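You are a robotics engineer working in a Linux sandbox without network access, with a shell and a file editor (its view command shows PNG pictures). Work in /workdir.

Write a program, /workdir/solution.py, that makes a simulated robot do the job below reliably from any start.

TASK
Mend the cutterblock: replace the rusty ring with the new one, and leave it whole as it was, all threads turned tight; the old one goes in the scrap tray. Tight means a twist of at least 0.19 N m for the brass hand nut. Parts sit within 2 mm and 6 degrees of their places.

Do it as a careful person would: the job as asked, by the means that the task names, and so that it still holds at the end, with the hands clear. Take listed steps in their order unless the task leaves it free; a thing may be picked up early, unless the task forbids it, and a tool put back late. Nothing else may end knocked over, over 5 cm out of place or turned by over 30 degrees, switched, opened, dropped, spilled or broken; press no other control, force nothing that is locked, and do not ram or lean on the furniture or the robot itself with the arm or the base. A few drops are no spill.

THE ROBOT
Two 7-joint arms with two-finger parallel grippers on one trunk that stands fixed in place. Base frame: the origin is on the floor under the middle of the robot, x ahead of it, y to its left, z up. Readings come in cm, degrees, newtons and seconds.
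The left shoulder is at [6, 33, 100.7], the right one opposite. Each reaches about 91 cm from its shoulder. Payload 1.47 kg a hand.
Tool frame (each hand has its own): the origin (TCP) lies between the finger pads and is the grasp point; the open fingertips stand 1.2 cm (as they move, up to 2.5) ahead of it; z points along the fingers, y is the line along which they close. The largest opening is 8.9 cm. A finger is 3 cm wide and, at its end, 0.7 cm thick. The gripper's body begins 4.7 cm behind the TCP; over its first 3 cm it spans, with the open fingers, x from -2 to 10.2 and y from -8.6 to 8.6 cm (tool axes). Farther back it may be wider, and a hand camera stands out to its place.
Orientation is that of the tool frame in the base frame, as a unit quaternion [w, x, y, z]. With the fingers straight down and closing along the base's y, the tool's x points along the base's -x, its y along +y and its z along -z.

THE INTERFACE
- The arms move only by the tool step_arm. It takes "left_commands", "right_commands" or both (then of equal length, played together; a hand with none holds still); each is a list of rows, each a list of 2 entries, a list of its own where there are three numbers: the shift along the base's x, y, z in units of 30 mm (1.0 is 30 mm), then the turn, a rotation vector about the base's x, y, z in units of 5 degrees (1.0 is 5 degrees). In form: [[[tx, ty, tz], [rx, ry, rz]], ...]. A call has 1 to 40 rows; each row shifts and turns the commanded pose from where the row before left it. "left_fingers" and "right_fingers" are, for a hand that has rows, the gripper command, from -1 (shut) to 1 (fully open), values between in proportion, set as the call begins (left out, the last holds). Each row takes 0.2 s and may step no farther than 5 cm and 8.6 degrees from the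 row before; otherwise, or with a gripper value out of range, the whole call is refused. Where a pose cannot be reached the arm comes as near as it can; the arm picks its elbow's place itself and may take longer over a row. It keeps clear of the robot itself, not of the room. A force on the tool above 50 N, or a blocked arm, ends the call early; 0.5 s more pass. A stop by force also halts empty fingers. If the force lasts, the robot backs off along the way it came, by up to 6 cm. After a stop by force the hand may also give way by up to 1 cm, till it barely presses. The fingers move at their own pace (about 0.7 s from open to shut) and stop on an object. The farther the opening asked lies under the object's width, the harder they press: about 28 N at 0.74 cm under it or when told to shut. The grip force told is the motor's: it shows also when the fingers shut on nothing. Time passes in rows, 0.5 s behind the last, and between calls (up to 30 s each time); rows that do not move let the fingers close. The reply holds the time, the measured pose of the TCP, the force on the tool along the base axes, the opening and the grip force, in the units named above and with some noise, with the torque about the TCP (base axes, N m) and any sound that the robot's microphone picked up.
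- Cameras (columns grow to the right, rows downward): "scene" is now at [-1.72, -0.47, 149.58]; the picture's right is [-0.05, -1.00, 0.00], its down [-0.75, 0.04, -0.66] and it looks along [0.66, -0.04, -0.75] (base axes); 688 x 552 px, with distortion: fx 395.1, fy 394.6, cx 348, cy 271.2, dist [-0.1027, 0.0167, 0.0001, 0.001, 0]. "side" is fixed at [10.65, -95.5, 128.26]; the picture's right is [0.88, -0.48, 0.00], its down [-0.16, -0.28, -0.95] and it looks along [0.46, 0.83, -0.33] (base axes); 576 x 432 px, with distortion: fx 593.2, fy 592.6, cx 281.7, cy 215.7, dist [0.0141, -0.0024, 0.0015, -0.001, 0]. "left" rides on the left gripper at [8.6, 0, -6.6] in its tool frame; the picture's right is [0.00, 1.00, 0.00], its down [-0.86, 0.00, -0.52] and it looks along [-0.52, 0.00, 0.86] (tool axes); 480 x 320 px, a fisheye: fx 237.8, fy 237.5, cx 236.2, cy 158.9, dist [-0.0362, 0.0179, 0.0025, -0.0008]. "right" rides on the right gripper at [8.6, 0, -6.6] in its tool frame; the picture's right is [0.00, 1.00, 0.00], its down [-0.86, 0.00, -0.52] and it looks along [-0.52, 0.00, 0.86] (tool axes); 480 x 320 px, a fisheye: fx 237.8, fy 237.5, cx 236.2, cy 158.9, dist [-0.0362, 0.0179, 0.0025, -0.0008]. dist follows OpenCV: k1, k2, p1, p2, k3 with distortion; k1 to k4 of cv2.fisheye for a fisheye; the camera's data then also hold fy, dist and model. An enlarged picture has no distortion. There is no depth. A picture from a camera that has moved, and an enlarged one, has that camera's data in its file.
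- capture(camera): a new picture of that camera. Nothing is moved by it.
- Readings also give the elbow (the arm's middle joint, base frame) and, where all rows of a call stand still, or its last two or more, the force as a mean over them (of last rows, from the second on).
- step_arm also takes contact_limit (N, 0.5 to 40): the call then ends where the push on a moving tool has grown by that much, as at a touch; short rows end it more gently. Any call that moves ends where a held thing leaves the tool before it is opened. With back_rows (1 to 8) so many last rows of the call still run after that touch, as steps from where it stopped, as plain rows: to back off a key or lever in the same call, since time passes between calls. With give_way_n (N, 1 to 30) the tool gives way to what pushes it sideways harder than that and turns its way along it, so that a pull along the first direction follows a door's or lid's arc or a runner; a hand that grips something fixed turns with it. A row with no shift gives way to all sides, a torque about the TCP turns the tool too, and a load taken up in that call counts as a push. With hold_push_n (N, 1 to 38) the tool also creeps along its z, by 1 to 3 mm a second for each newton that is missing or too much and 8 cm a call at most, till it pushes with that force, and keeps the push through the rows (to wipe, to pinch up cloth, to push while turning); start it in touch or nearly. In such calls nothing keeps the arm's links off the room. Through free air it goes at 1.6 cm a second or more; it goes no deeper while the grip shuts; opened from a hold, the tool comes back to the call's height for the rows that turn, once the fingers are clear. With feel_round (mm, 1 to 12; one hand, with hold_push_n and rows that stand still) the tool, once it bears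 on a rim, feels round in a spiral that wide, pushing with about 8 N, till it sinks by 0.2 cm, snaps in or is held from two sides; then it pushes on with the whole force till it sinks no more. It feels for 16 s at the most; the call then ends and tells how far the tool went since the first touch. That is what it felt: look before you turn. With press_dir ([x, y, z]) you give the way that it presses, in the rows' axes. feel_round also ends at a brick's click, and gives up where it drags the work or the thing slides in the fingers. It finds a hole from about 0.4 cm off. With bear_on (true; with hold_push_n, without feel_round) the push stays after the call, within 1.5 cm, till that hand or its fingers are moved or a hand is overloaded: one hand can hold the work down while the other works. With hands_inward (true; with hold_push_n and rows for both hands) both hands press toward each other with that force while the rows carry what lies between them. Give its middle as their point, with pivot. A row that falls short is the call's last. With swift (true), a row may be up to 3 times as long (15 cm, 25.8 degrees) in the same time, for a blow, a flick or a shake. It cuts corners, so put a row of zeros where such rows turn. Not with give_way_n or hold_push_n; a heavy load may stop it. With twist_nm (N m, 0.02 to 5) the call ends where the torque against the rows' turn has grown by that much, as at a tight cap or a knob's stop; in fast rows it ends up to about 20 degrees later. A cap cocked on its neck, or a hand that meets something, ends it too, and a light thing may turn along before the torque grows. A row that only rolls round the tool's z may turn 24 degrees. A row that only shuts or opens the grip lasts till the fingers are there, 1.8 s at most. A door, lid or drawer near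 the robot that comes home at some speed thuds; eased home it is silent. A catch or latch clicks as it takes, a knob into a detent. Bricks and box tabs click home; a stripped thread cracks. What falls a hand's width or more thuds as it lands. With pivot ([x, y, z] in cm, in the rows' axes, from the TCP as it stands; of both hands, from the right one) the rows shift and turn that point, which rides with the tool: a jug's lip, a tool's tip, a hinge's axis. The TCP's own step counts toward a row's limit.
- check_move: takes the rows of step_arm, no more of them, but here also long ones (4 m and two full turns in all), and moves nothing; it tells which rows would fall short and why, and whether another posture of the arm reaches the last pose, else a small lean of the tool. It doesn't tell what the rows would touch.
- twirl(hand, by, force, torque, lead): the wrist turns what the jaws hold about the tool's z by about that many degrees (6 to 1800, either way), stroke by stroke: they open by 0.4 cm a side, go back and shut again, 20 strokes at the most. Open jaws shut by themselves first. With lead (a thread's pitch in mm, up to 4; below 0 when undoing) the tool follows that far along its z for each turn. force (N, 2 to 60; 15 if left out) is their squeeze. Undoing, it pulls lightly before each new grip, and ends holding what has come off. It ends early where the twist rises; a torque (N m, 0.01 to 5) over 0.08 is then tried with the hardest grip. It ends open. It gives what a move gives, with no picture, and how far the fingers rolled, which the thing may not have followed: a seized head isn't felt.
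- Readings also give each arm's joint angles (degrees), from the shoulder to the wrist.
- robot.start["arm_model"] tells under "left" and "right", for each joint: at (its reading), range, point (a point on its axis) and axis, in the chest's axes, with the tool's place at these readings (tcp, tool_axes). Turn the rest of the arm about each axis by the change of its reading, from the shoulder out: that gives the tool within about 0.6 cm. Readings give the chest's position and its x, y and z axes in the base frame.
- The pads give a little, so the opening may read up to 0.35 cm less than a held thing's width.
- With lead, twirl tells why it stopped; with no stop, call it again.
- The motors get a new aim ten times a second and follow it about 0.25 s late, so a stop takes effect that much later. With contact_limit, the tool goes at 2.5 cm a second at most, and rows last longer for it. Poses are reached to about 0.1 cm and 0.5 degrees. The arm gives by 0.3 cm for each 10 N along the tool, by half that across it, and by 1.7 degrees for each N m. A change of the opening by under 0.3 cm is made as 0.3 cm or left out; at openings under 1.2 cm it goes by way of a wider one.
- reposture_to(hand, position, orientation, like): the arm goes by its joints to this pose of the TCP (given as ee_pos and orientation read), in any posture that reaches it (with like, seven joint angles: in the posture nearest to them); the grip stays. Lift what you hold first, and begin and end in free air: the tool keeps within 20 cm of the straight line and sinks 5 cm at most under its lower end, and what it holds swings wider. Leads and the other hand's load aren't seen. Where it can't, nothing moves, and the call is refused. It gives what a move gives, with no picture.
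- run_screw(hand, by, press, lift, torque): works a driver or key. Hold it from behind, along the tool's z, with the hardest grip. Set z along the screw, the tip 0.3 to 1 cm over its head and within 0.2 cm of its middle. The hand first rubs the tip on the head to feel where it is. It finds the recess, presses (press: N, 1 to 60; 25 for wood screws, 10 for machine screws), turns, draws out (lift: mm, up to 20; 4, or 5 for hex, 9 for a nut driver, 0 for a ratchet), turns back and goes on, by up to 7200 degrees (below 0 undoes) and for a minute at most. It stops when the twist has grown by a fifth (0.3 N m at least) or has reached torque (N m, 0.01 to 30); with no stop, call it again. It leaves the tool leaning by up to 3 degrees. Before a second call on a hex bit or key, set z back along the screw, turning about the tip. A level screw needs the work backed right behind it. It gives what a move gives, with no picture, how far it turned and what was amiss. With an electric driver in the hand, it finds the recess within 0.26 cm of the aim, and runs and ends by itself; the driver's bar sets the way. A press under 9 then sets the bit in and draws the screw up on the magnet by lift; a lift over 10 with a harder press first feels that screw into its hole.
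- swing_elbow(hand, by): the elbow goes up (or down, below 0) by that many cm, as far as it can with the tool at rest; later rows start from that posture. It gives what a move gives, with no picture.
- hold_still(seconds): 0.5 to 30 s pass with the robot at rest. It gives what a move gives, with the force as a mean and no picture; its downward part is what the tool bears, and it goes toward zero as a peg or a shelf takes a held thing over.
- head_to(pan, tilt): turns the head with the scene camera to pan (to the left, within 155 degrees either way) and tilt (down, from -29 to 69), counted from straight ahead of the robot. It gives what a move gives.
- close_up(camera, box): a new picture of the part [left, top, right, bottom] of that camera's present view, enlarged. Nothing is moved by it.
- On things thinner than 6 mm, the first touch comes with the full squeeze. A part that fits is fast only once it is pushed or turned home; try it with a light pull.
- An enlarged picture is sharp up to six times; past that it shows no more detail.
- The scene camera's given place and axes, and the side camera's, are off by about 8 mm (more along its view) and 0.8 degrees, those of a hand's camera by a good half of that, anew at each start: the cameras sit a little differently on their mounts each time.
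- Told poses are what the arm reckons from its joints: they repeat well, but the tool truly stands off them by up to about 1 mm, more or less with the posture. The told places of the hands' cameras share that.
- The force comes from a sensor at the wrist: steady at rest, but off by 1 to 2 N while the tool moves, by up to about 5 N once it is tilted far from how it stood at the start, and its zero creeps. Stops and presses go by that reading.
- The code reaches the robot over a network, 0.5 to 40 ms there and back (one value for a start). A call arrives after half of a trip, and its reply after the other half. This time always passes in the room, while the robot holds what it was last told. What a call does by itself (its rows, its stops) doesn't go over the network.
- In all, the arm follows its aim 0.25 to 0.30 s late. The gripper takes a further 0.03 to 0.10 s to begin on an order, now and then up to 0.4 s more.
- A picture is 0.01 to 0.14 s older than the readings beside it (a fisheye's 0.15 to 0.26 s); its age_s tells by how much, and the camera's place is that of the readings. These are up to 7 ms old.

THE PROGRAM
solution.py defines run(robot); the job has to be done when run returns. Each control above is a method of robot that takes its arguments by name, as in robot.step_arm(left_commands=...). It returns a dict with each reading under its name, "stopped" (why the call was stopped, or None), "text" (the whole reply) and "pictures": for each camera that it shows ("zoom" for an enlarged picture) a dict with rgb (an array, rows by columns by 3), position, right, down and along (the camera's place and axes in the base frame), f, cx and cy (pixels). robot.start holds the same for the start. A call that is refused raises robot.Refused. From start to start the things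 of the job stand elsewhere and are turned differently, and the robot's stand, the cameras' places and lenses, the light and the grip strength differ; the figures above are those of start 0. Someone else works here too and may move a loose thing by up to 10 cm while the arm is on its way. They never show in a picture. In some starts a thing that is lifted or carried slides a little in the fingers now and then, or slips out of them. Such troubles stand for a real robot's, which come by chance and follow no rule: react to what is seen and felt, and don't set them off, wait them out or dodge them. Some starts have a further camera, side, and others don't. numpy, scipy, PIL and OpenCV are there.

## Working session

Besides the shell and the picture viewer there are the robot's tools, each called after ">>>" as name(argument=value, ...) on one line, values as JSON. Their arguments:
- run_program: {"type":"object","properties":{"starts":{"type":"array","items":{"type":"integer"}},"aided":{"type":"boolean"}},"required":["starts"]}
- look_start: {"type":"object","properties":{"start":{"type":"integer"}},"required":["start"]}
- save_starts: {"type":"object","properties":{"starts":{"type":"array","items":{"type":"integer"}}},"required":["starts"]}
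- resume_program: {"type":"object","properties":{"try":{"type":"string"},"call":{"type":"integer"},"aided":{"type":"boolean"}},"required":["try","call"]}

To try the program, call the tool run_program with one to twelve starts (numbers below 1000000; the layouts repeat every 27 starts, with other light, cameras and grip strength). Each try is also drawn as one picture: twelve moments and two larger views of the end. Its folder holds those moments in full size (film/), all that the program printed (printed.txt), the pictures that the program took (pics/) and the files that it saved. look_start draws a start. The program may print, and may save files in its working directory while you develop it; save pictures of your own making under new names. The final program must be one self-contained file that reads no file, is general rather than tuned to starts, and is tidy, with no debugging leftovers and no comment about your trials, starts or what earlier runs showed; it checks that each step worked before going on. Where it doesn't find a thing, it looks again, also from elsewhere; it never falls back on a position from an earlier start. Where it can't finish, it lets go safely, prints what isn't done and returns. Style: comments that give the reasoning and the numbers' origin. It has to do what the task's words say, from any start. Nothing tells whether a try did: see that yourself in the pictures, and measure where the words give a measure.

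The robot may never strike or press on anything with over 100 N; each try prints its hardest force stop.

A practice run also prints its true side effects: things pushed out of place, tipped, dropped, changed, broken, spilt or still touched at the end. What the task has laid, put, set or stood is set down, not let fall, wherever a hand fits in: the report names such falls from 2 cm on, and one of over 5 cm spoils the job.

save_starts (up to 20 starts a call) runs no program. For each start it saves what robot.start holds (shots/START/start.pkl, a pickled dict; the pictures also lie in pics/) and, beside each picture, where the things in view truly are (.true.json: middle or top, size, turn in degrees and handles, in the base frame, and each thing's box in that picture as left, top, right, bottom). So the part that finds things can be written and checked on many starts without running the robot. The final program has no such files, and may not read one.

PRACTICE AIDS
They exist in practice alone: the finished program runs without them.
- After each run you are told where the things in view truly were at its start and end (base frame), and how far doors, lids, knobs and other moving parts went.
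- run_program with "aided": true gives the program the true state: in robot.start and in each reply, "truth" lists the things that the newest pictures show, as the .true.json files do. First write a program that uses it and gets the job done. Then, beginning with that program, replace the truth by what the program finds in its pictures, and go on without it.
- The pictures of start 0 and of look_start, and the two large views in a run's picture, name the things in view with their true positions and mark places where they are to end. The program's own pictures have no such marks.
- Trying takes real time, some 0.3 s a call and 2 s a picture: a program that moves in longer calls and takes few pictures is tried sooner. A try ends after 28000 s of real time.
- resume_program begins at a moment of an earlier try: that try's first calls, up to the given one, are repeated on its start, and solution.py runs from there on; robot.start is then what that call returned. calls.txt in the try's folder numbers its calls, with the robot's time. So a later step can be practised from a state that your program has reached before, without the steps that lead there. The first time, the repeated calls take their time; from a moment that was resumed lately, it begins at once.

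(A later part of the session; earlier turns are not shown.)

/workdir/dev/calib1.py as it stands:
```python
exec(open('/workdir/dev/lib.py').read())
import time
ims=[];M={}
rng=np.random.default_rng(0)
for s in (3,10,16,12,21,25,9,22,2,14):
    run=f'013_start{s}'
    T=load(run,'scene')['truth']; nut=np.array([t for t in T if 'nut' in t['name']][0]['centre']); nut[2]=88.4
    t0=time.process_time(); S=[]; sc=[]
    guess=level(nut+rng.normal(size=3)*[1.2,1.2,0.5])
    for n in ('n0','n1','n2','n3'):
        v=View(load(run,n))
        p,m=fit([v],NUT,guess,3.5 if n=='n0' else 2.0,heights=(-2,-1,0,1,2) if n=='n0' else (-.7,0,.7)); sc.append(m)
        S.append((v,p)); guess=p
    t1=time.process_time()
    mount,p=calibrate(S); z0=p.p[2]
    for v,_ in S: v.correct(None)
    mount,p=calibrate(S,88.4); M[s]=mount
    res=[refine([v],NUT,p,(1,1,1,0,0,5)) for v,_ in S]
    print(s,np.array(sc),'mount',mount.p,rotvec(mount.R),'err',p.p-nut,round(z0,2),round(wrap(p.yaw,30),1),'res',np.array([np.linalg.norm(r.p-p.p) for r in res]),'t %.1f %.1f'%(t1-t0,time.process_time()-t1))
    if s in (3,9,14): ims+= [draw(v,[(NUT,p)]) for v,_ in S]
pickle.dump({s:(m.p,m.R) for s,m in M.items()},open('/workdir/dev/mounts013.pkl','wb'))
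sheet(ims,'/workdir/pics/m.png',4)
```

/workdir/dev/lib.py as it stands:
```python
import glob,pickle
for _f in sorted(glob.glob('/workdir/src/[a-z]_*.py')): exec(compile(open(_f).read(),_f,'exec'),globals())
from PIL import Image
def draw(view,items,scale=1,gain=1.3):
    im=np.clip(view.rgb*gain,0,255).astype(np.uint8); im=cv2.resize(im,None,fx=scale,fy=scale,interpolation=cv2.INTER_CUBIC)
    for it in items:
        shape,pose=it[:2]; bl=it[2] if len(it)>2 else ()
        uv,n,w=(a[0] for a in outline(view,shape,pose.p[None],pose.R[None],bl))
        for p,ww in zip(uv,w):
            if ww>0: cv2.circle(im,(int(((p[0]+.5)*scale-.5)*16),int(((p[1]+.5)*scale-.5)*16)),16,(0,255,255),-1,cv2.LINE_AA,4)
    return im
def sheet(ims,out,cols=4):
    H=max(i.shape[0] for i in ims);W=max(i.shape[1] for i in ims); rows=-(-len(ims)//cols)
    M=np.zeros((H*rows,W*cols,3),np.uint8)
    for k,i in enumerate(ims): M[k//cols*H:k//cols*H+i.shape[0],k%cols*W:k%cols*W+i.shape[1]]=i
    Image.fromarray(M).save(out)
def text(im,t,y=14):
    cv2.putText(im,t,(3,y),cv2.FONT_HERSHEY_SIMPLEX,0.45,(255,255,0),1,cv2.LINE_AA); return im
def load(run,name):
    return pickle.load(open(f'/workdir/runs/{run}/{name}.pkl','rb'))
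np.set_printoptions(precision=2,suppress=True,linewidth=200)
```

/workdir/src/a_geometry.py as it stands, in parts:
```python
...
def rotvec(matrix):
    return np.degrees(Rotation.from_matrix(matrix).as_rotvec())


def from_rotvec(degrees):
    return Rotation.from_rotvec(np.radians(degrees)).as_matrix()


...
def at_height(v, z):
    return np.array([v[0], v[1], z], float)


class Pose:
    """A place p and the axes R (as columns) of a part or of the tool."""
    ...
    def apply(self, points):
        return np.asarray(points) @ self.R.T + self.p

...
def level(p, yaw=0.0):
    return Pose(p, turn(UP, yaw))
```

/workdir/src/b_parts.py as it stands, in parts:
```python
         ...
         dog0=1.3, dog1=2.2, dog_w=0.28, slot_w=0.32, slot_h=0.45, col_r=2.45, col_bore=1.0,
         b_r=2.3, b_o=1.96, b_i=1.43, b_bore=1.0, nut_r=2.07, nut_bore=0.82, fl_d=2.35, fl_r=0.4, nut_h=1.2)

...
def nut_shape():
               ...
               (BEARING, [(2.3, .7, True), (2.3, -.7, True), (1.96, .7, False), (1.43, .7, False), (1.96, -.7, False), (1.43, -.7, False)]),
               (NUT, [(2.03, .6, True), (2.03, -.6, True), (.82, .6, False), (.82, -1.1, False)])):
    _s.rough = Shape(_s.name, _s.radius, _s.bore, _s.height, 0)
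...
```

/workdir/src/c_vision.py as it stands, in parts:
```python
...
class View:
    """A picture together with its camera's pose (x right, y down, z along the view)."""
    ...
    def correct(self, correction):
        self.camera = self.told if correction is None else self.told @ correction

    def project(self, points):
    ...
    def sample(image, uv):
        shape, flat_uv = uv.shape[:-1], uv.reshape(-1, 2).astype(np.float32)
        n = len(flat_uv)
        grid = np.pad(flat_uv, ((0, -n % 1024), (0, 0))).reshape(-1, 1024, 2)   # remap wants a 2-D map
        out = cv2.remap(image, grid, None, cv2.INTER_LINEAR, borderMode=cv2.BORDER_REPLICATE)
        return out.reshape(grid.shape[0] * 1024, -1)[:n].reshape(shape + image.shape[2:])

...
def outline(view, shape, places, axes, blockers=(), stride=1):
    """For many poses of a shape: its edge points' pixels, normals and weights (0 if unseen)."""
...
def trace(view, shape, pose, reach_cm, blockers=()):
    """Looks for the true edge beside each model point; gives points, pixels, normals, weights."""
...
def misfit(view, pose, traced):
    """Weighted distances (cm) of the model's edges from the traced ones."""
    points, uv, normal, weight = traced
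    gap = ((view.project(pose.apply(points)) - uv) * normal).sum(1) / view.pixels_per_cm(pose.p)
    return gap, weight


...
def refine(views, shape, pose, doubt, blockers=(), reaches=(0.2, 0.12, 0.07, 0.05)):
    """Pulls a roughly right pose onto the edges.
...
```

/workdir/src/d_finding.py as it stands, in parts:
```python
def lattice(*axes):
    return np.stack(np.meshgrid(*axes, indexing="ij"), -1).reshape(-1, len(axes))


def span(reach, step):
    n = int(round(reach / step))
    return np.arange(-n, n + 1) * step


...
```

```bash
cd /workdir && cat > dev/dims.py <<'E'
exec(open('/workdir/dev/lib.py').read())
def points_for(make,keys,vals,base):
    G0=dict(G); out=make().rows[:,:3].copy(); J=[]
    for k in keys:
        for e in (1e-4,-1e-4):
            G[k]=G0[k]+e; r=make().rows[:,:3]; G[k]=G0[k]
            if r.shape==out.shape: J.append((r-out)/e); break
    return out,np.array(J)
def trace_idx(v,shape,pose,reach,bl=()):
    uv,n,w=(a[0] for a in outline(v,shape,pose.p[None],pose.R[None],bl))
    return np.flatnonzero(w>0),trace(v,shape,pose,reach,bl)
if __name__=='__main__':
  M=pickle.load(open('/workdir/dev/mounts013.pkl','rb'))
  keys=['nut_r','nut_bore','fl_d','fl_r','nut_h']
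  for it in range(2):
    NUTm=nut_shape(); P0,J=points_for(nut_shape,keys,None,None)
    D=[]
    for s in M:
        run=f'013_start{s}'; T=load(run,'scene')['truth']; nut=np.array([t for t in T if 'nut' in t['name']][0]['centre']); nut[2]=88.4
        vs=[View(load(run,n),Pose(*M[s])) for n in ('n0','n1','n2','n3')]
        D.append((s,nut,[(v,)+trace_idx(v,NUTm,refine([v],NUTm,level(nut),(1,1,1,0,0,5)),0.07) for v in vs]))
    def res(x):
        P=P0+np.tensordot(x[:5],J,1); out=[]
        for i,(s,nut,L) in enumerate(D):
            y=x[5+9*i:14+9*i]; m=Pose(M[s][0]+y[:3],from_rotvec(y[3:6])@M[s][1]); p=level(nut+[y[6],y[7],0],y[8])
            out+=[m.p/.6,rotvec(m.R)/.5]
            for v,idx,t in L:
                v.correct(m); g,w=misfit(v,p,(P[idx],)+t[1:]); out.append(g*np.sqrt(w)/0.03)
        return np.concatenate(out)
    x=least_squares(res,np.zeros(5+9*len(D)),loss='soft_l1',max_nfev=8).x
    for k,d in zip(keys,x): G[k]+=d
    print({k:round(G[k],3) for k in keys})
E
python3 dev/dims.py
```

```text
{'nut_r': np.float64(2.096), 'nut_bore': np.float64(0.835), 'fl_d': np.float64(2.389), 'fl_r': np.float64(0.434), 'nut_h': np.float64(1.213)}
{'nut_r': np.float64(2.098), 'nut_bore': np.float64(0.835), 'fl_d': np.float64(2.39), 'fl_r': np.float64(0.434), 'nut_h': np.float64(1.215)}
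```

View /workdir/pics/m.png

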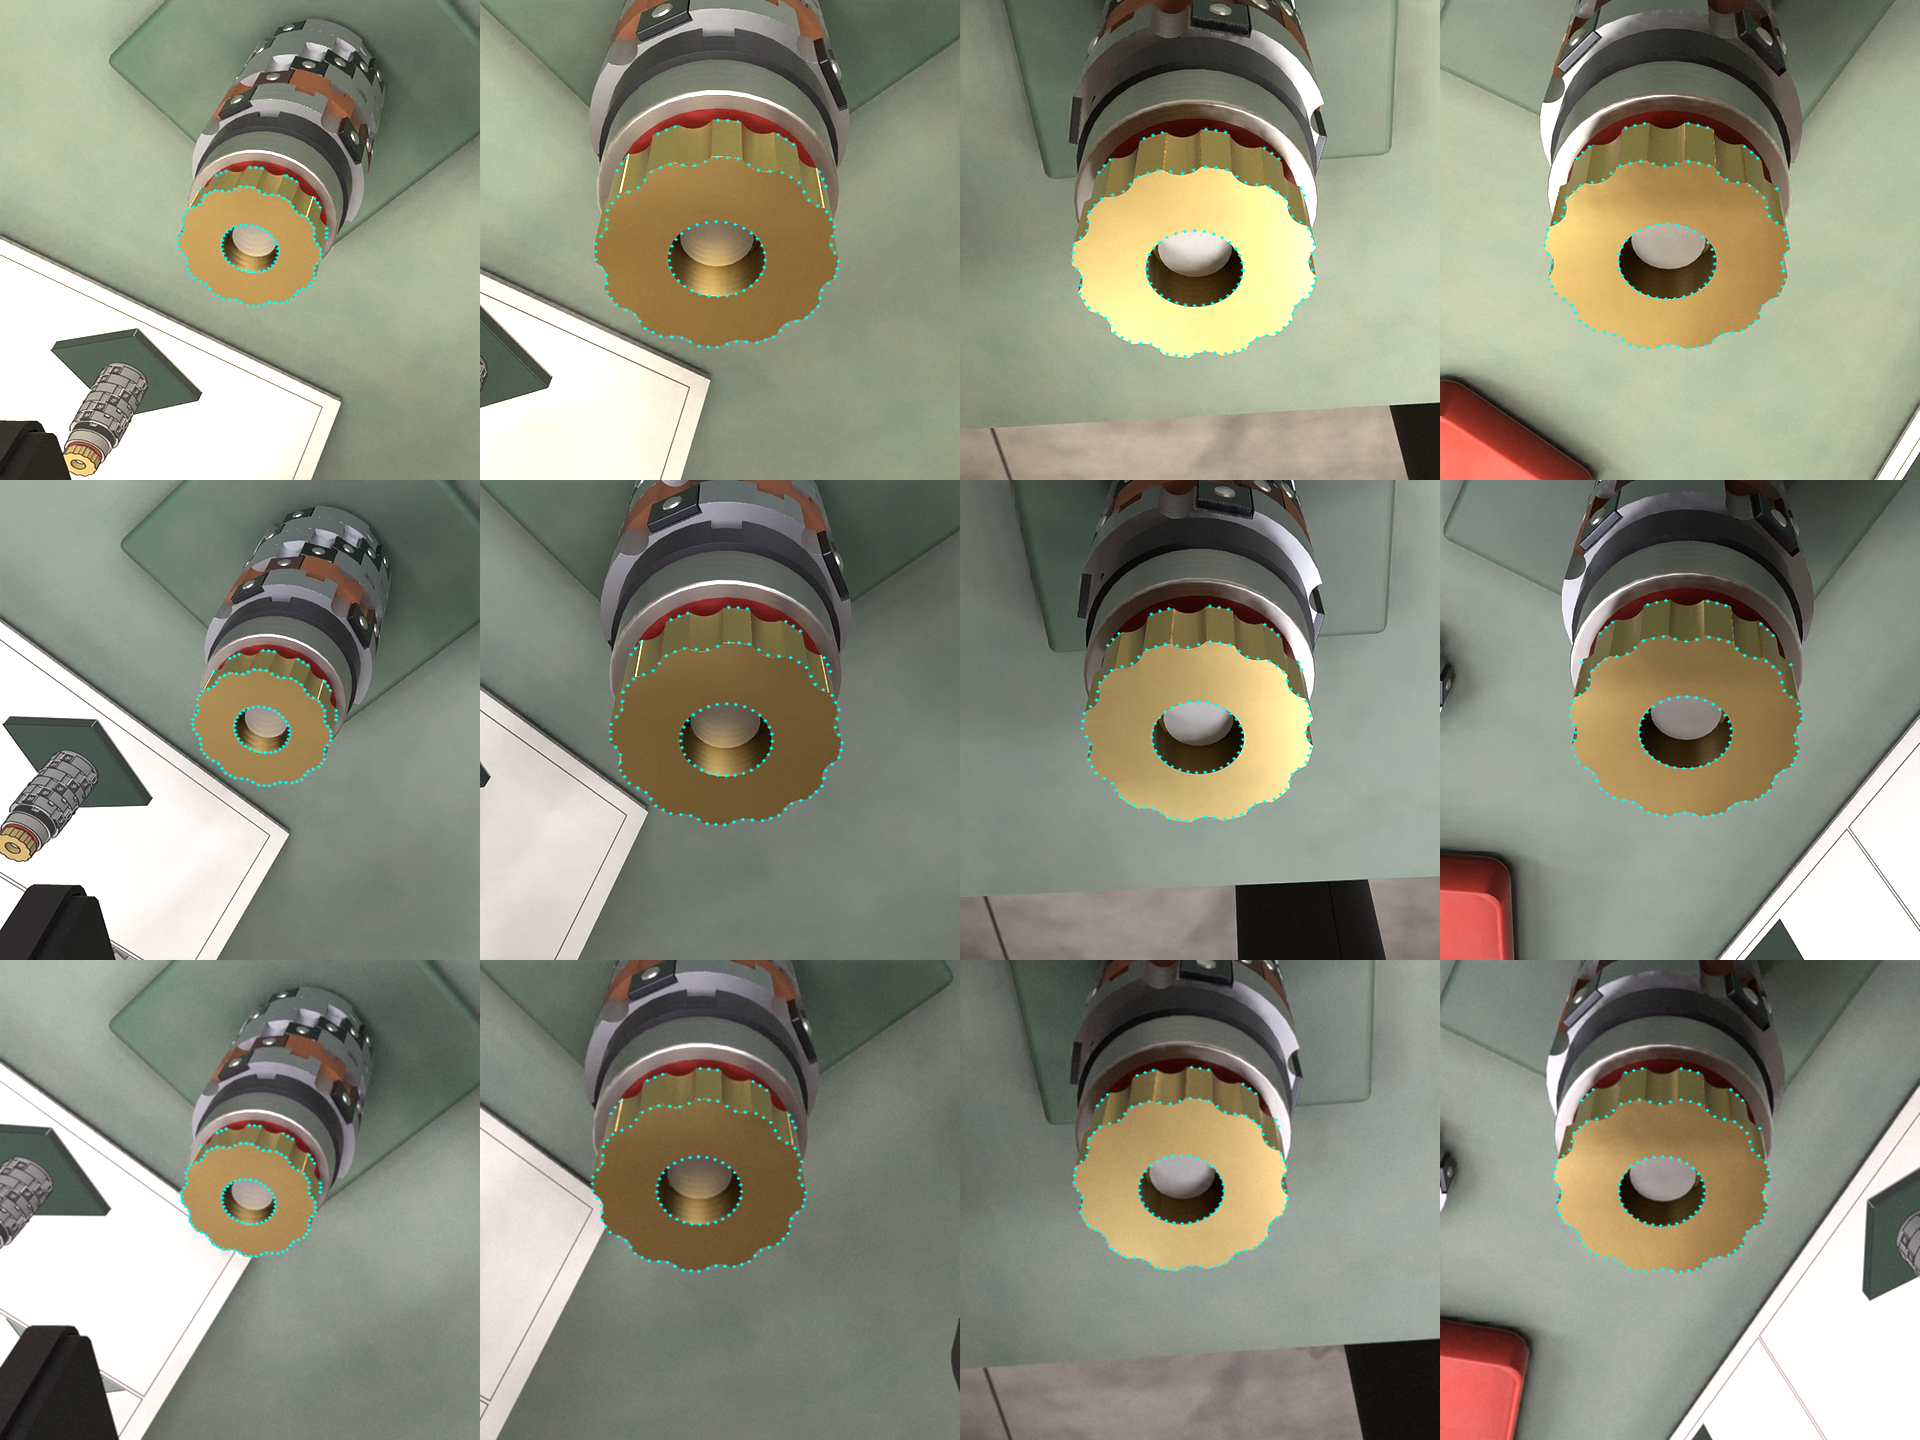

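```bash
cd /workdir && sed -i 's/nut_r=2.07, nut_bore=0.82, fl_d=2.35, fl_r=0.4,/nut_r=2.1, nut_bore=0.835, fl_d=2.39, fl_r=0.435,/; s/(2.03, .6, True), (2.03, -.6, True), (.82, .6, False), (.82, -1.1, False)/(2.06, .6, True), (2.06, -.6, True), (.835, .6, False), (.835, -1.1, False)/' src/b_parts.py && python3 dev/calib1.py | cut -c1-150 && python3 - <<'E'
exec(open('/workdir/dev/lib.py').read())
M=pickle.load(open('/workdir/dev/mounts013.pkl','rb'))
ims=[]
for s,names in ((21,('n0_full','n2_full','wide_full','n3_full')),):
    run=f'013_start{s}'; T=load(run,'scene')['truth']; nut=np.array([t for t in T if 'nut' in t['name']][0]['centre'])
    tr=[t for t in T if 'tray' in t['name']][0]; yaw=tr['yaw']; tr=tr.get('top',tr.get('centre'))
    for c,z,y,hs in ((nut,75.8,0,(6.5,6.5)),(tr,76.5,yaw,(6.5,5.5))):
      for n in names:
        v=View(load(run,n),Pose(*M[s])); k=24
        g=lattice(span(9,1/k),span(9,1/k),[0]); im=View.sample(v.rgb,v.project(level(at_height(c,z),y).apply(g))).reshape(433,433,3).copy()
        cv2.rectangle(im,(int(216-hs[1]*k),int(216-hs[0]*k)),(int(216+hs[1]*k),int(216+hs[0]*k)),(0,255,255))
        ims.append(im)
sheet(ims,'pics/m.png',4)
E
```

```text
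3 [0.9  0.93 0.99 0.98] mount [ 0.2  -0.06  0.81] [-0.36 -0.36 -0.27] err [-0.11 -0.02  0.  ] 89.17 0.2 res [0.02 0.02 0.02 0.02] t 1.8 0.2
10 [0.9  0.9  0.98 0.98] mount [ 0.32 -0.25  0.  ] [-0.41  0.32 -0.18] err [0.08 0.06 0.  ] 88.6 0.1 res [0.   0.04 0.02 0.01] t 1.7 0.2
16 [0.9  0.89 0.98 0.98] mount [ 0.04 -0.   -0.81] [-0.38 -0.02 -0.22] err [-0.01 -0.12 -0.  ] 87.67 0.2 res [0.01 0.03 0.02 0.01] t 1.6 0.2
12 [0.95 0.98 0.97 0.9 ] mount [ 0.3   0.44 -0.51] [-0.02  0.23  0.06] err [ 0.11  0.06 -0.  ] 87.74 0.1 res [0.04 0.02 0.01 0.01] t 1.7 0.2
21 [0.9  0.92 0.99 0.98] mount [ 0.02 -0.07 -0.52] [ 0.07 -0.47 -0.06] err [ 0.09  0.06 -0.  ] 88.16 0.2 res [0.02 0.03 0.05 0.02] t 1.6 0.1
25 [0.89 0.92 0.98 0.98] mount [0.08 0.01 0.12] [0.02 0.02 0.05] err [-0.07 -0.07  0.  ] 88.49 0.4 res [0.01 0.02 0.01 0.02] t 1.5 0.1
9 [0.91 0.93 0.99 0.98] mount [ 0.03 -0.07  0.18] [-0.48 -0.38 -0.52] err [-0.01  0.09  0.  ] 88.44 -0.2 res [0.02 0.05 0.04 0.03] t 1.4 0.1
22 [0.96 0.97 0.99 0.92] mount [ 0.07  0.11 -0.66] [ 0.11  0.3  -0.19] err [ 0.02 -0.01 -0.  ] 87.58 0.0 res [0.05 0.03 0.03 0.03] t 1.4 0.1
2 [0.89 0.9  0.98 0.98] mount [ 0.25 -0.33  0.31] [0.42 0.18 0.28] err [0.12 0.02 0.  ] 88.98 0.4 res [0.01 0.02 0.02 0.01] t 1.4 0.1
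14 [0.88 0.91 0.97 0.98] mount [ 0.37  0.42 -0.88] [0.03 0.09 0.11] err [ 0.02  0.01 -0.  ] 87.33 -0.2 res [0.01 0.05 0.03 0.02] t 1.1 0.1
```

View /workdir/pics/m.png

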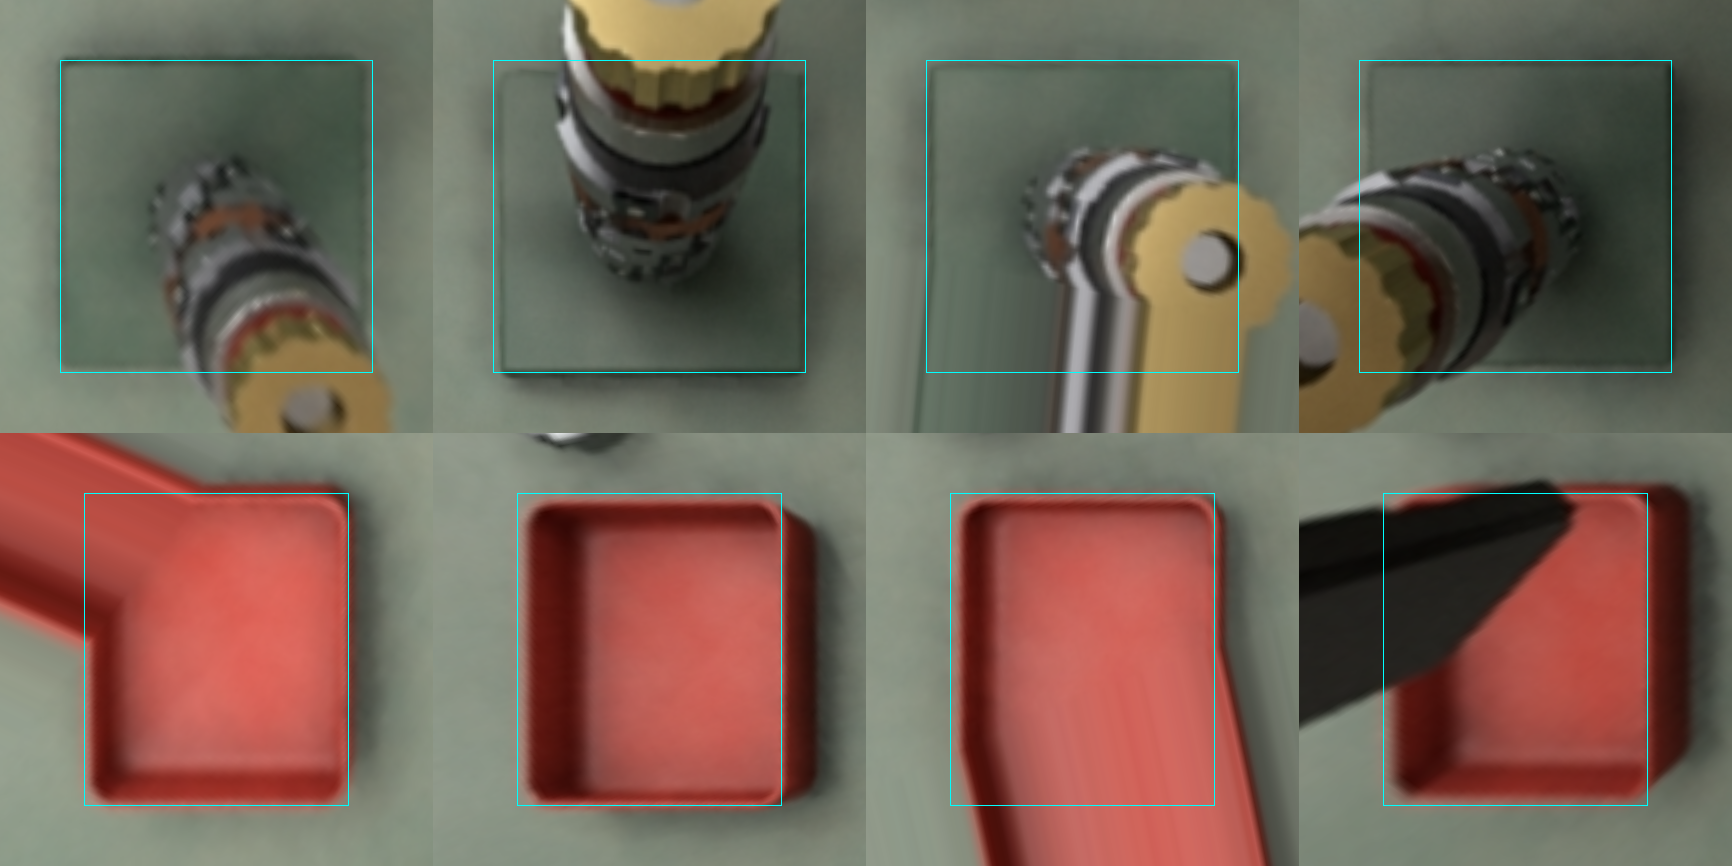

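```bash
cd /workdir && grep -v TRUE runs/010_start0/printed.txt | cut -c1-200 | sed -e 's/| \[\]//' | head -48; grep TRUE runs/010_start0/printed.txt | cut -c1-80 | head -12
```

```text
grip t 228.9 [69.49, 17.02, 90.99] yaw 270.3 tilt 0.00 F [0.0, 0.1, 0.1] T [-0.01, 0.0, 0.0] w 4.12 J 23.2 99.5 |  
wound t 230.9 [69.52, 17.08, 91.98] yaw 320.4 tilt 0.11 F [0.4, -0.1, -1.4] T [0.01, 0.06, 0.0] w 4.12 J 28.2 146.7 |  
touch t 233.3 [69.56, 17.05, 90.99] yaw 320.2 tilt 0.11 F [0.1, 0.0, -0.4] T [0.01, 0.12, 0.01] w 4.12 J 28.2 146.4 | stopped in row 6 (left hand): the force on the tool changed by as much | ["stopped
stroke push t 236.8 [69.57, 17.12, 90.82] yaw 40.4 tilt 0.26 F [-4.5, 2.0, 1.9] T [-0.03, 0.03, 0.03] w 4.12 J -2.0 -116.4 |  
pull t 238.1 [69.57, 17.12, 90.83] yaw 40.2 tilt 0.26 F [-3.0, 1.9, -3.1] T [-0.1, -0.14, -0.02] w 4.12 J -2.0 -116.5 |  
open t 239.8 [69.63, 17.07, 90.69] yaw 40.3 tilt 0.26 F [0.2, 0.1, -0.1] T [-0.01, 0.02, 0.0] w 4.87 J -2.0 -116.5 |  
grip t 244.9 [69.58, 17.01, 90.76] yaw 319.7 tilt 0.51 F [-0.3, 2.5, 2.0] T [-0.01, 0.01, 0.04] w 4.2 J 28.2 146.2 |  
stroke t 247.9 [69.59, 17.14, 90.58] yaw 40.1 tilt 0.23 F [-1.3, 4.6, 1.4] T [-0.13, -0.05, 0.04] w 4.2 J -2.1 -116.8 |  
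open t 248.9 [69.58, 16.91, 90.55] yaw 40.0 tilt 0.23 F [0.2, 0.2, -0.3] T [-0.02, 0.02, 0.0] w 4.87 J -1.9 -116.7 |  
grip t 254.1 [69.61, 17.02, 90.57] yaw 320.0 tilt 0.36 F [2.4, 1.2, -0.2] T [0.0, -0.18, -0.02] w 4.12 J 28.5 146.4 |  
stroke t 258.6 [69.62, 17.13, 90.39] yaw 39.7 tilt 0.26 F [2.7, 2.2, 0.1] T [0.23, 0.05, 0.03] w 4.12 J -2.0 -117.0 |  
open t 259.6 [69.56, 16.88, 90.37] yaw 39.8 tilt 0.26 F [0.1, 0.3, -0.1] T [-0.05, 0.01, 0.0] w 4.84 J -2.0 -116.8 |  
grip t 264.7 [69.61, 16.99, 90.47] yaw 319.9 tilt 0.41 F [3.3, 1.1, -0.1] T [-0.07, 0.01, -0.03] w 4.17 J 28.4 146.2 |  
stroke t 268.0 [69.62, 17.17, 90.29] yaw 39.8 tilt 0.23 F [2.4, 2.6, -0.3] T [0.02, 0.03, 0.02] w 4.17 J -2.2 -116.9 |  
open t 269.0 [69.52, 16.97, 90.33] yaw 39.6 tilt 0.41 F [0.2, 0.1, -0.3] T [-0.01, 0.02, 0.0] w 4.87 J -2.4 -117.0 |  
grip t 273.6 [69.59, 17.02, 90.34] yaw 319.9 tilt 0.34 F [-0.3, 2.2, 0.2] T [-0.01, -0.01, -0.02] w 4.17 J 28.5 146.2 |  
stroke t 277.7 [69.59, 17.13, 90.17] yaw 40.0 tilt 0.26 F [-1.2, 4.0, -0.1] T [-0.04, -0.02, 0.03] w 4.17 J -2.1 -116.7 |  
open t 278.6 [69.54, 16.95, 90.2] yaw 39.9 tilt 0.16 F [0.1, 0.3, -0.2] T [-0.03, 0.01, -0.01] w 4.96 J -2.2 -116.7 |  
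grip t 283.8 [69.57, 17.01, 90.21] yaw 320.0 tilt 0.16 F [0.0, 2.8, 0.2] T [-0.05, 0.01, -0.02] w 4.17 J 28.4 146.2 |  
stroke t 287.9 [69.6, 17.12, 90.05] yaw 40.2 tilt 0.11 F [-1.1, 4.0, -0.2] T [-0.03, -0.03, 0.03] w 4.17 J -2.2 -116.5 |  
open t 289.2 [69.6, 17.11, 90.05] yaw 40.1 tilt 0.11 F [0.1, 0.2, -0.1] T [-0.02, 0.01, 0.0] w 4.84 J -2.2 -116.5 |  
grip t 294.4 [69.61, 17.0, 90.06] yaw 319.9 tilt 0.73 F [-0.3, 2.6, 0.1] T [0.07, -0.08, -0.02] w 4.17 J 28.5 146.3 |  
stroke t 302.7 [69.51, 17.16, 89.93] yaw 112.2 tilt 0.16 F [-0.2, 1.2, 0.0] T [-0.04, -0.02, -0.16] w 4.17 J 5.1 -49.0 | stopped in row 28 (left hand): the torque grew by the amount asked; th | ['stop
still t 303.8 [69.51, 17.16, 89.93] yaw 112.2 tilt 0.11 F [-0.3, 0.6, 0.0] T [-0.02, -0.01, -0.15] w 4.17 J 5.1 -49.0 |  
inch t 304.7 [69.51, 17.16, 89.93] yaw 109.8 tilt 0.11 F [-0.1, 0.2, -0.1] T [-0.03, -0.01, 0.18] w 4.17 J 4.9 -51.2 |  
inch t 305.6 [69.52, 17.16, 89.93] yaw 106.8 tilt 0.11 F [0.0, 0.0, 0.0] T [0.0, 0.01, 0.22] w 4.17 J 4.6 -53.9 |  
inch t 306.6 [69.52, 17.16, 89.93] yaw 103.9 tilt 0.11 F [-0.1, -0.1, -0.1] T [-0.01, -0.01, 0.22] w 4.17 J 4.2 -56.7 |  
inch t 307.5 [69.53, 17.16, 89.92] yaw 100.9 tilt 0.11 F [0.0, 0.2, -0.2] T [-0.02, 0.0, 0.31] w 4.17 J 3.9 -59.6 |  
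inch t 308.4 [69.53, 17.16, 89.92] yaw 97.9 tilt 0.11 F [0.0, 0.2, 0.0] T [-0.03, 0.0, 0.34] w 4.17 J 3.6 -62.4 |  
still t 309.5 [69.53, 17.16, 89.92] yaw 97.9 tilt 0.11 F [0.1, 0.2, -0.2] T [-0.06, 0.0, 0.33] w 4.17 J 3.6 -62.4 |  
open t 310.4 [69.53, 17.16, 89.92] yaw 97.4 tilt 0.11 F [0.0, 0.2, 0.0] T [-0.02, 0.0, 0.01] w 4.87 J 3.5 -62.9 |  
grip t 311.9 [69.53, 17.16, 89.93] yaw 97.4 tilt 0.11 F [-0.2, 0.4, 0.1] T [-0.04, 0.0, 0.01] w 4.17 J 3.5 -62.9 |  
undo t 312.6 [69.53, 17.15, 89.92] yaw 97.9 tilt 0.16 F [0.1, 0.3, -0.2] T [-0.04, -0.04, -0.26] w 4.17 J 3.6 -62.4 |  
undo t 313.3 [69.53, 17.15, 89.92] yaw 99.0 tilt 0.16 F [0.1, 0.4, -0.1] T [-0.04, -0.02, -0.26] w 4.17 J 3.7 -61.4 |  
undo t 314.1 [69.53, 17.14, 89.91] yaw 100.2 tilt 0.16 F [-0.2, 0.2, -0.3] T [-0.03, -0.04, -0.14] w 4.17 J 3.9 -60.2 |  
undo t 314.8 [69.53, 17.14, 89.91] yaw 101.0 tilt 0.16 F [0.0, 0.3, -0.1] T [-0.03, -0.01, -0.14] w 4.17 J 4.0 -59.5 |  
undo t 315.5 [69.53, 17.13, 89.91] yaw 101.8 tilt 0.11 F [0.3, 0.2, -0.2] T [-0.04, 0.01, -0.28] w 4.17 J 4.0 -58.8 |  
undo t 316.2 [69.53, 17.13, 89.91] yaw 102.8 tilt 0.11 F [0.3, 0.3, -0.1] T [-0.04, 0.01, -0.33] w 4.12 J 4.2 -57.7 |  
   TRUE [('brass hand nut', [69.5, 17.0, 89.2], -41.0, 0), ('setting stand', [69
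   TRUE [('brass hand nut', [69.5, 17.0, 89.1], 40.0, 0), ('setting stand', [69.
   TRUE [('brass hand nut', [69.5, 17.0, 88.9], 120.0, 0), ('setting stand', [69
   TRUE [('brass hand nut', [69.5, 17.0, 88.7], -161.0, 0), ('setting stand', [6
   TRUE [('brass hand nut', [69.5, 17.0, 88.6], -81.0, 0), ('setting stand', [69
   TRUE [('brass hand nut', [69.5, 17.0, 88.4], -1.0, 0), ('setting stand', [69.
   TRUE [('brass hand nut', [69.5, 17.0, 88.3], 80.0, 0), ('setting stand', [69.
   TRUE [('brass hand nut', [69.5, 17.0, 88.2], -129.0, 0), ('setting stand', [6
   TRUE [('brass hand nut', [69.5, 17.0, 88.2], -143.0, 0), ('setting stand', [6
   TRUE [('brass hand nut', [69.5, 17.0, 88.2], -143.0, 0), ('setting stand', [6
   TRUE [('brass hand nut', [69.5, 17.0, 88.2], -142.0, 0), ('setting stand', [6
```

```bash
cd /workdir; ls; ls src dev; wc -l src/* dev/*.py; cat src/a_geometry.py src/b_parts.py
```

```text
all_truth.txt
dev
pics
runs
shots
solution.py
src
start0
dev:
base.py
calib0.py
calib1.py
dims.py
kin.py
layouts.py
lib.py
mont.py
mounts013.pkl
rect.py

src:
a_geometry.py
b_parts.py
c_vision.py
d_finding.py
   95 src/a_geometry.py
  128 src/b_parts.py
  183 src/c_vision.py
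   76 src/d_finding.py
   66 dev/base.py
   16 dev/calib0.py
   22 dev/calib1.py
   32 dev/dims.py
   19 dev/kin.py
   19 dev/layouts.py
   21 dev/lib.py
   14 dev/mont.py
   17 dev/rect.py
  708 total
import cv2
import numpy as np
from scipy import ndimage
from scipy.optimize import least_squares
from scipy.spatial.transform import Rotation

UP = np.array([0.0, 0.0, 1.0])


# ---------------------------------------------------------------- geometry

def unit(v):
    v = np.asarray(v, float)
    return v / (np.linalg.norm(v, axis=-1, keepdims=True) + 1e-12)


def turn(axis, degrees):
    return Rotation.from_rotvec(unit(axis) * np.radians(degrees)).as_matrix()


def rotvec(matrix):
    return np.degrees(Rotation.from_matrix(matrix).as_rotvec())


def from_rotvec(degrees):
    return Rotation.from_rotvec(np.radians(degrees)).as_matrix()


def heading(degrees):
    a = np.radians(degrees)
    return np.stack([np.cos(a), np.sin(a), np.zeros_like(a)], -1)


def bearing_of(v):
    return float(np.degrees(np.arctan2(v[1], v[0])))


def wrap(degrees, period=360.0):
    return (degrees + period / 2) % period - period / 2


def angle_between(a, b):
    return float(np.degrees(np.arccos(np.clip(unit(a) @ unit(b), -1, 1))))


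def flat(v):
    return np.array([v[0], v[1], 0.0])


def at_height(v, z):
    return np.array([v[0], v[1], z], float)


class Pose:
    """A place p and the axes R (as columns) of a part or of the tool."""

    def __init__(self, p, R=None):
        self.p = np.array(p, float)
        self.R = np.eye(3) if R is None else np.array(R, float)

    def __matmul__(self, other):
        return Pose(self.p + self.R @ other.p, self.R @ other.R)

    def inverse(self):
        return Pose(-self.R.T @ self.p, self.R.T)

    def apply(self, points):
        return np.asarray(points) @ self.R.T + self.p

    def shifted(self, by):
        return Pose(self.p + by, self.R)

    def raised(self, by):
        return Pose(self.p + UP * by, self.R)

    def spun(self, degrees):
        """Turned about its own z."""
        return Pose(self.p, self.R @ turn(UP, degrees))

    @property
    def axis(self):
        return self.R[:, 2]

    @property
    def yaw(self):
        return bearing_of(self.R[:, 0])

    @property
    def tilt(self):
        return angle_between(self.axis, UP)


def level(p, yaw=0.0):
    return Pose(p, turn(UP, yaw))


# ---------------------------------------------------------------- the parts
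# Sizes were measured on enlarged pictures of the parts and with the jaws.

DOG_HEIGHT = 0.4        # two dogs on each ring engage a slot under the next part
SLOT_ANGLE = -20.0      # a ring's slot against its own dogs: this makes the spiral
G = dict(ring_r=2.85, ring_bore=1.0, gul_d=2.85, gul_r=0.4, gul_a=46.0, cut_in=2.59, cut_out=2.78, cut_a=25.0, cut_h=0.6,
         dog0=1.3, dog1=2.2, dog_w=0.28, slot_w=0.32, slot_h=0.45, col_r=2.45, col_bore=1.0,
         b_r=2.3, b_o=1.96, b_i=1.43, b_bore=1.0, nut_r=2.1, nut_bore=0.835, fl_d=2.39, fl_r=0.435, nut_h=1.2)


class Shape:
    """A disc with a bore, as the edges that a camera can see on it.

    The origin is in the middle of the gripped body and z points to the top
    face. Each edge point keeps the normals of the two faces that meet there:
    it shows when either of them faces the camera.
    """

    def __init__(self, name, radius, bore, height, period, foot=0.0):
        self.name, self.radius, self.bore, self.height = name, radius, bore, height
        self.period = period            # the turn after which it looks the same; 0 if round
        self.below = height / 2 + foot  # from the origin down to what it stands on
        self.above = height / 2
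        self.rows = np.zeros((0, 13))

    def add(self, points, tangents, first, second, weight=1.0):
        n = len(points)
        columns = [np.broadcast_to(c, (n, 3)) for c in (points, unit(tangents), first, second)]
        self.rows = np.vstack([self.rows, np.hstack(columns + [np.full((n, 1), weight)])])

    def arc(self, radius, z, start=0.0, end=360.0, centre=(0, 0, 0), rim=False, weight=1.0):
        """An arc on the face at z; a rim also shows from the side."""
        n = max(2, int(np.radians(end - start) * radius / 0.16))
        a = start + (np.arange(n) + 0.5) / n * (end - start)
        face = UP * np.sign(z)
        self.add(np.add(centre, heading(a) * radius + UP * z), heading(a + 90), face,
                 heading(a) if rim else face, weight)

    def line(self, a, b, angle, first, second=None, weight=1.0):
        """A straight edge from a to b, the whole turned by angle about z."""
        R = turn(UP, angle)
        a, b = R @ a, R @ b
        n = max(2, int(np.linalg.norm(b - a) / 0.14))
        s = ((np.arange(n) + 0.5) / n)[:, None]
        self.add(a + s * (b - a), b - a, R @ first, R @ (first if second is None else second), weight)

    def slot(self, angle, weight):
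        """The cross slot in the underside, with its two mouths in the rim."""
        w, low, out = G['slot_w'], -self.above, np.array([1.0, 0, 0])
        r, high = np.sqrt(self.radius ** 2 - w * w), low + G['slot_h']
        for a in (angle, angle + 180):
            self.line([r, -w, high], [r, w, high], a, out, weight=weight)
            for y in (-w, w):
                self.line([r, y, low], [r, y, high], a, out, weight=weight)
                self.line([self.bore, y, low], [r, y, low], a, -UP)


def ring_shape():
    s = Shape("ring", G['ring_r'], G['ring_bore'], 1.4, 180)
    h, out, side = s.above, np.array([1.0, 0, 0]), np.array([0, 1.0, 0])
    for z in (h, -h):
        s.arc(s.bore, z)
    for a in range(0, 360, 90):
        # Round the rim: a square cutter, its chip gullet, then plain rim.
        c, w = a + G['cut_a'], G['cut_h']
        for z in (h, -h):
            s.arc(s.radius, z, a + 55, a + 102 if z > 0 or a % 180 == 0 else a + 62, rim=True)
            s.arc(G['gul_r'], z, a + G['gul_a'] + 105, a + G['gul_a'] + 255, heading(a + G['gul_a']) * G['gul_d'])
            s.line([G['cut_in'], -w, z], [G['cut_in'], w, z], c, UP * np.sign(z))
            s.line([G['cut_out'], -w, w * np.sign(z)], [G['cut_out'], w, w * np.sign(z)], c, out)
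        for y in (-w, w):
            s.line([G['cut_out'], y, -w], [G['cut_out'], y, w], c, out)
    for a in (0, 180):
        near, far, w, top = G['dog0'], G['dog1'], G['dog_w'], h + DOG_HEIGHT
        for x, n in ((near, -out), (far, out)):
            s.line([x, -w, top], [x, w, top], a, n)
            s.line([x, -w, h], [x, w, h], a, n)
        for y, n in ((-w, -side), (w, side)):
            s.line([near, y, top], [far, y, top], a, UP, n)
            s.line([near, y, h], [far, y, h], a, n)
    s.slot(SLOT_ANGLE, 1.0)
    return s


def collar_shape():
    s = Shape("collar", G['col_r'], G['col_bore'], 1.2, 180)
    s.arc(s.radius, s.above, rim=True)
    s.arc(s.bore, s.above)
    for a in (0, 180):
        s.arc(s.radius, -s.above, a + 8, a + 172, rim=True)
        s.arc(s.bore, -s.above, a + 19, a + 161)
    s.slot(0, 3.0)      # the slot is all that tells its turn, so it counts more
    return s


def bearing_shape():
    s = Shape("bearing", G['b_r'], G['b_bore'], 1.4, 0)
    for z in (s.above, -s.above):
        s.arc(s.radius, z, rim=True, weight=0.3)    # rounded and mirror-bright: a vague edge
        s.arc(s.bore, z, weight=0.3)
        s.arc(G['b_o'], z)                              # the red seal's two borders
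        s.arc(G['b_i'], z)
    return s


def nut_shape():
    s = Shape("nut", G['nut_r'], G['nut_bore'], G['nut_h'], 30, foot=0.5)
    s.arc(s.bore, s.above, weight=2.0)
    s.arc(s.bore, -s.below, weight=2.0)
    for a in range(0, 360, 30):
        for z in (s.above, -s.above):
            s.arc(s.radius, z, a + 8, a + 22, rim=True)
            s.arc(G['fl_r'], z, a + 140, a + 220, heading(a) * G['fl_d'])
    return s


RING, COLLAR, BEARING, NUT = ring_shape(), collar_shape(), bearing_shape(), nut_shape()
for _s, _c in ((RING, [(2.83, .7, True), (2.83, -.7, True), (1.0, .7, False), (1.0, -.7, False)]),
               (COLLAR, [(2.45, .6, True), (2.45, -.6, True), (1.0, .6, False), (1.0, -.6, False)]),
               (BEARING, [(2.3, .7, True), (2.3, -.7, True), (1.96, .7, False), (1.43, .7, False), (1.96, -.7, False), (1.43, -.7, False)]),
               (NUT, [(2.06, .6, True), (2.06, -.6, True), (.835, .6, False), (.835, -1.1, False)])):
    _s.rough = Shape(_s.name, _s.radius, _s.bore, _s.height, 0)
    for _r, _z, _rim in _c:
        _s.rough.arc(_r, _z, rim=_rim, weight=1 if _rim else 2)
    _s.rough.rows = _s.rough.rows[::3]
```

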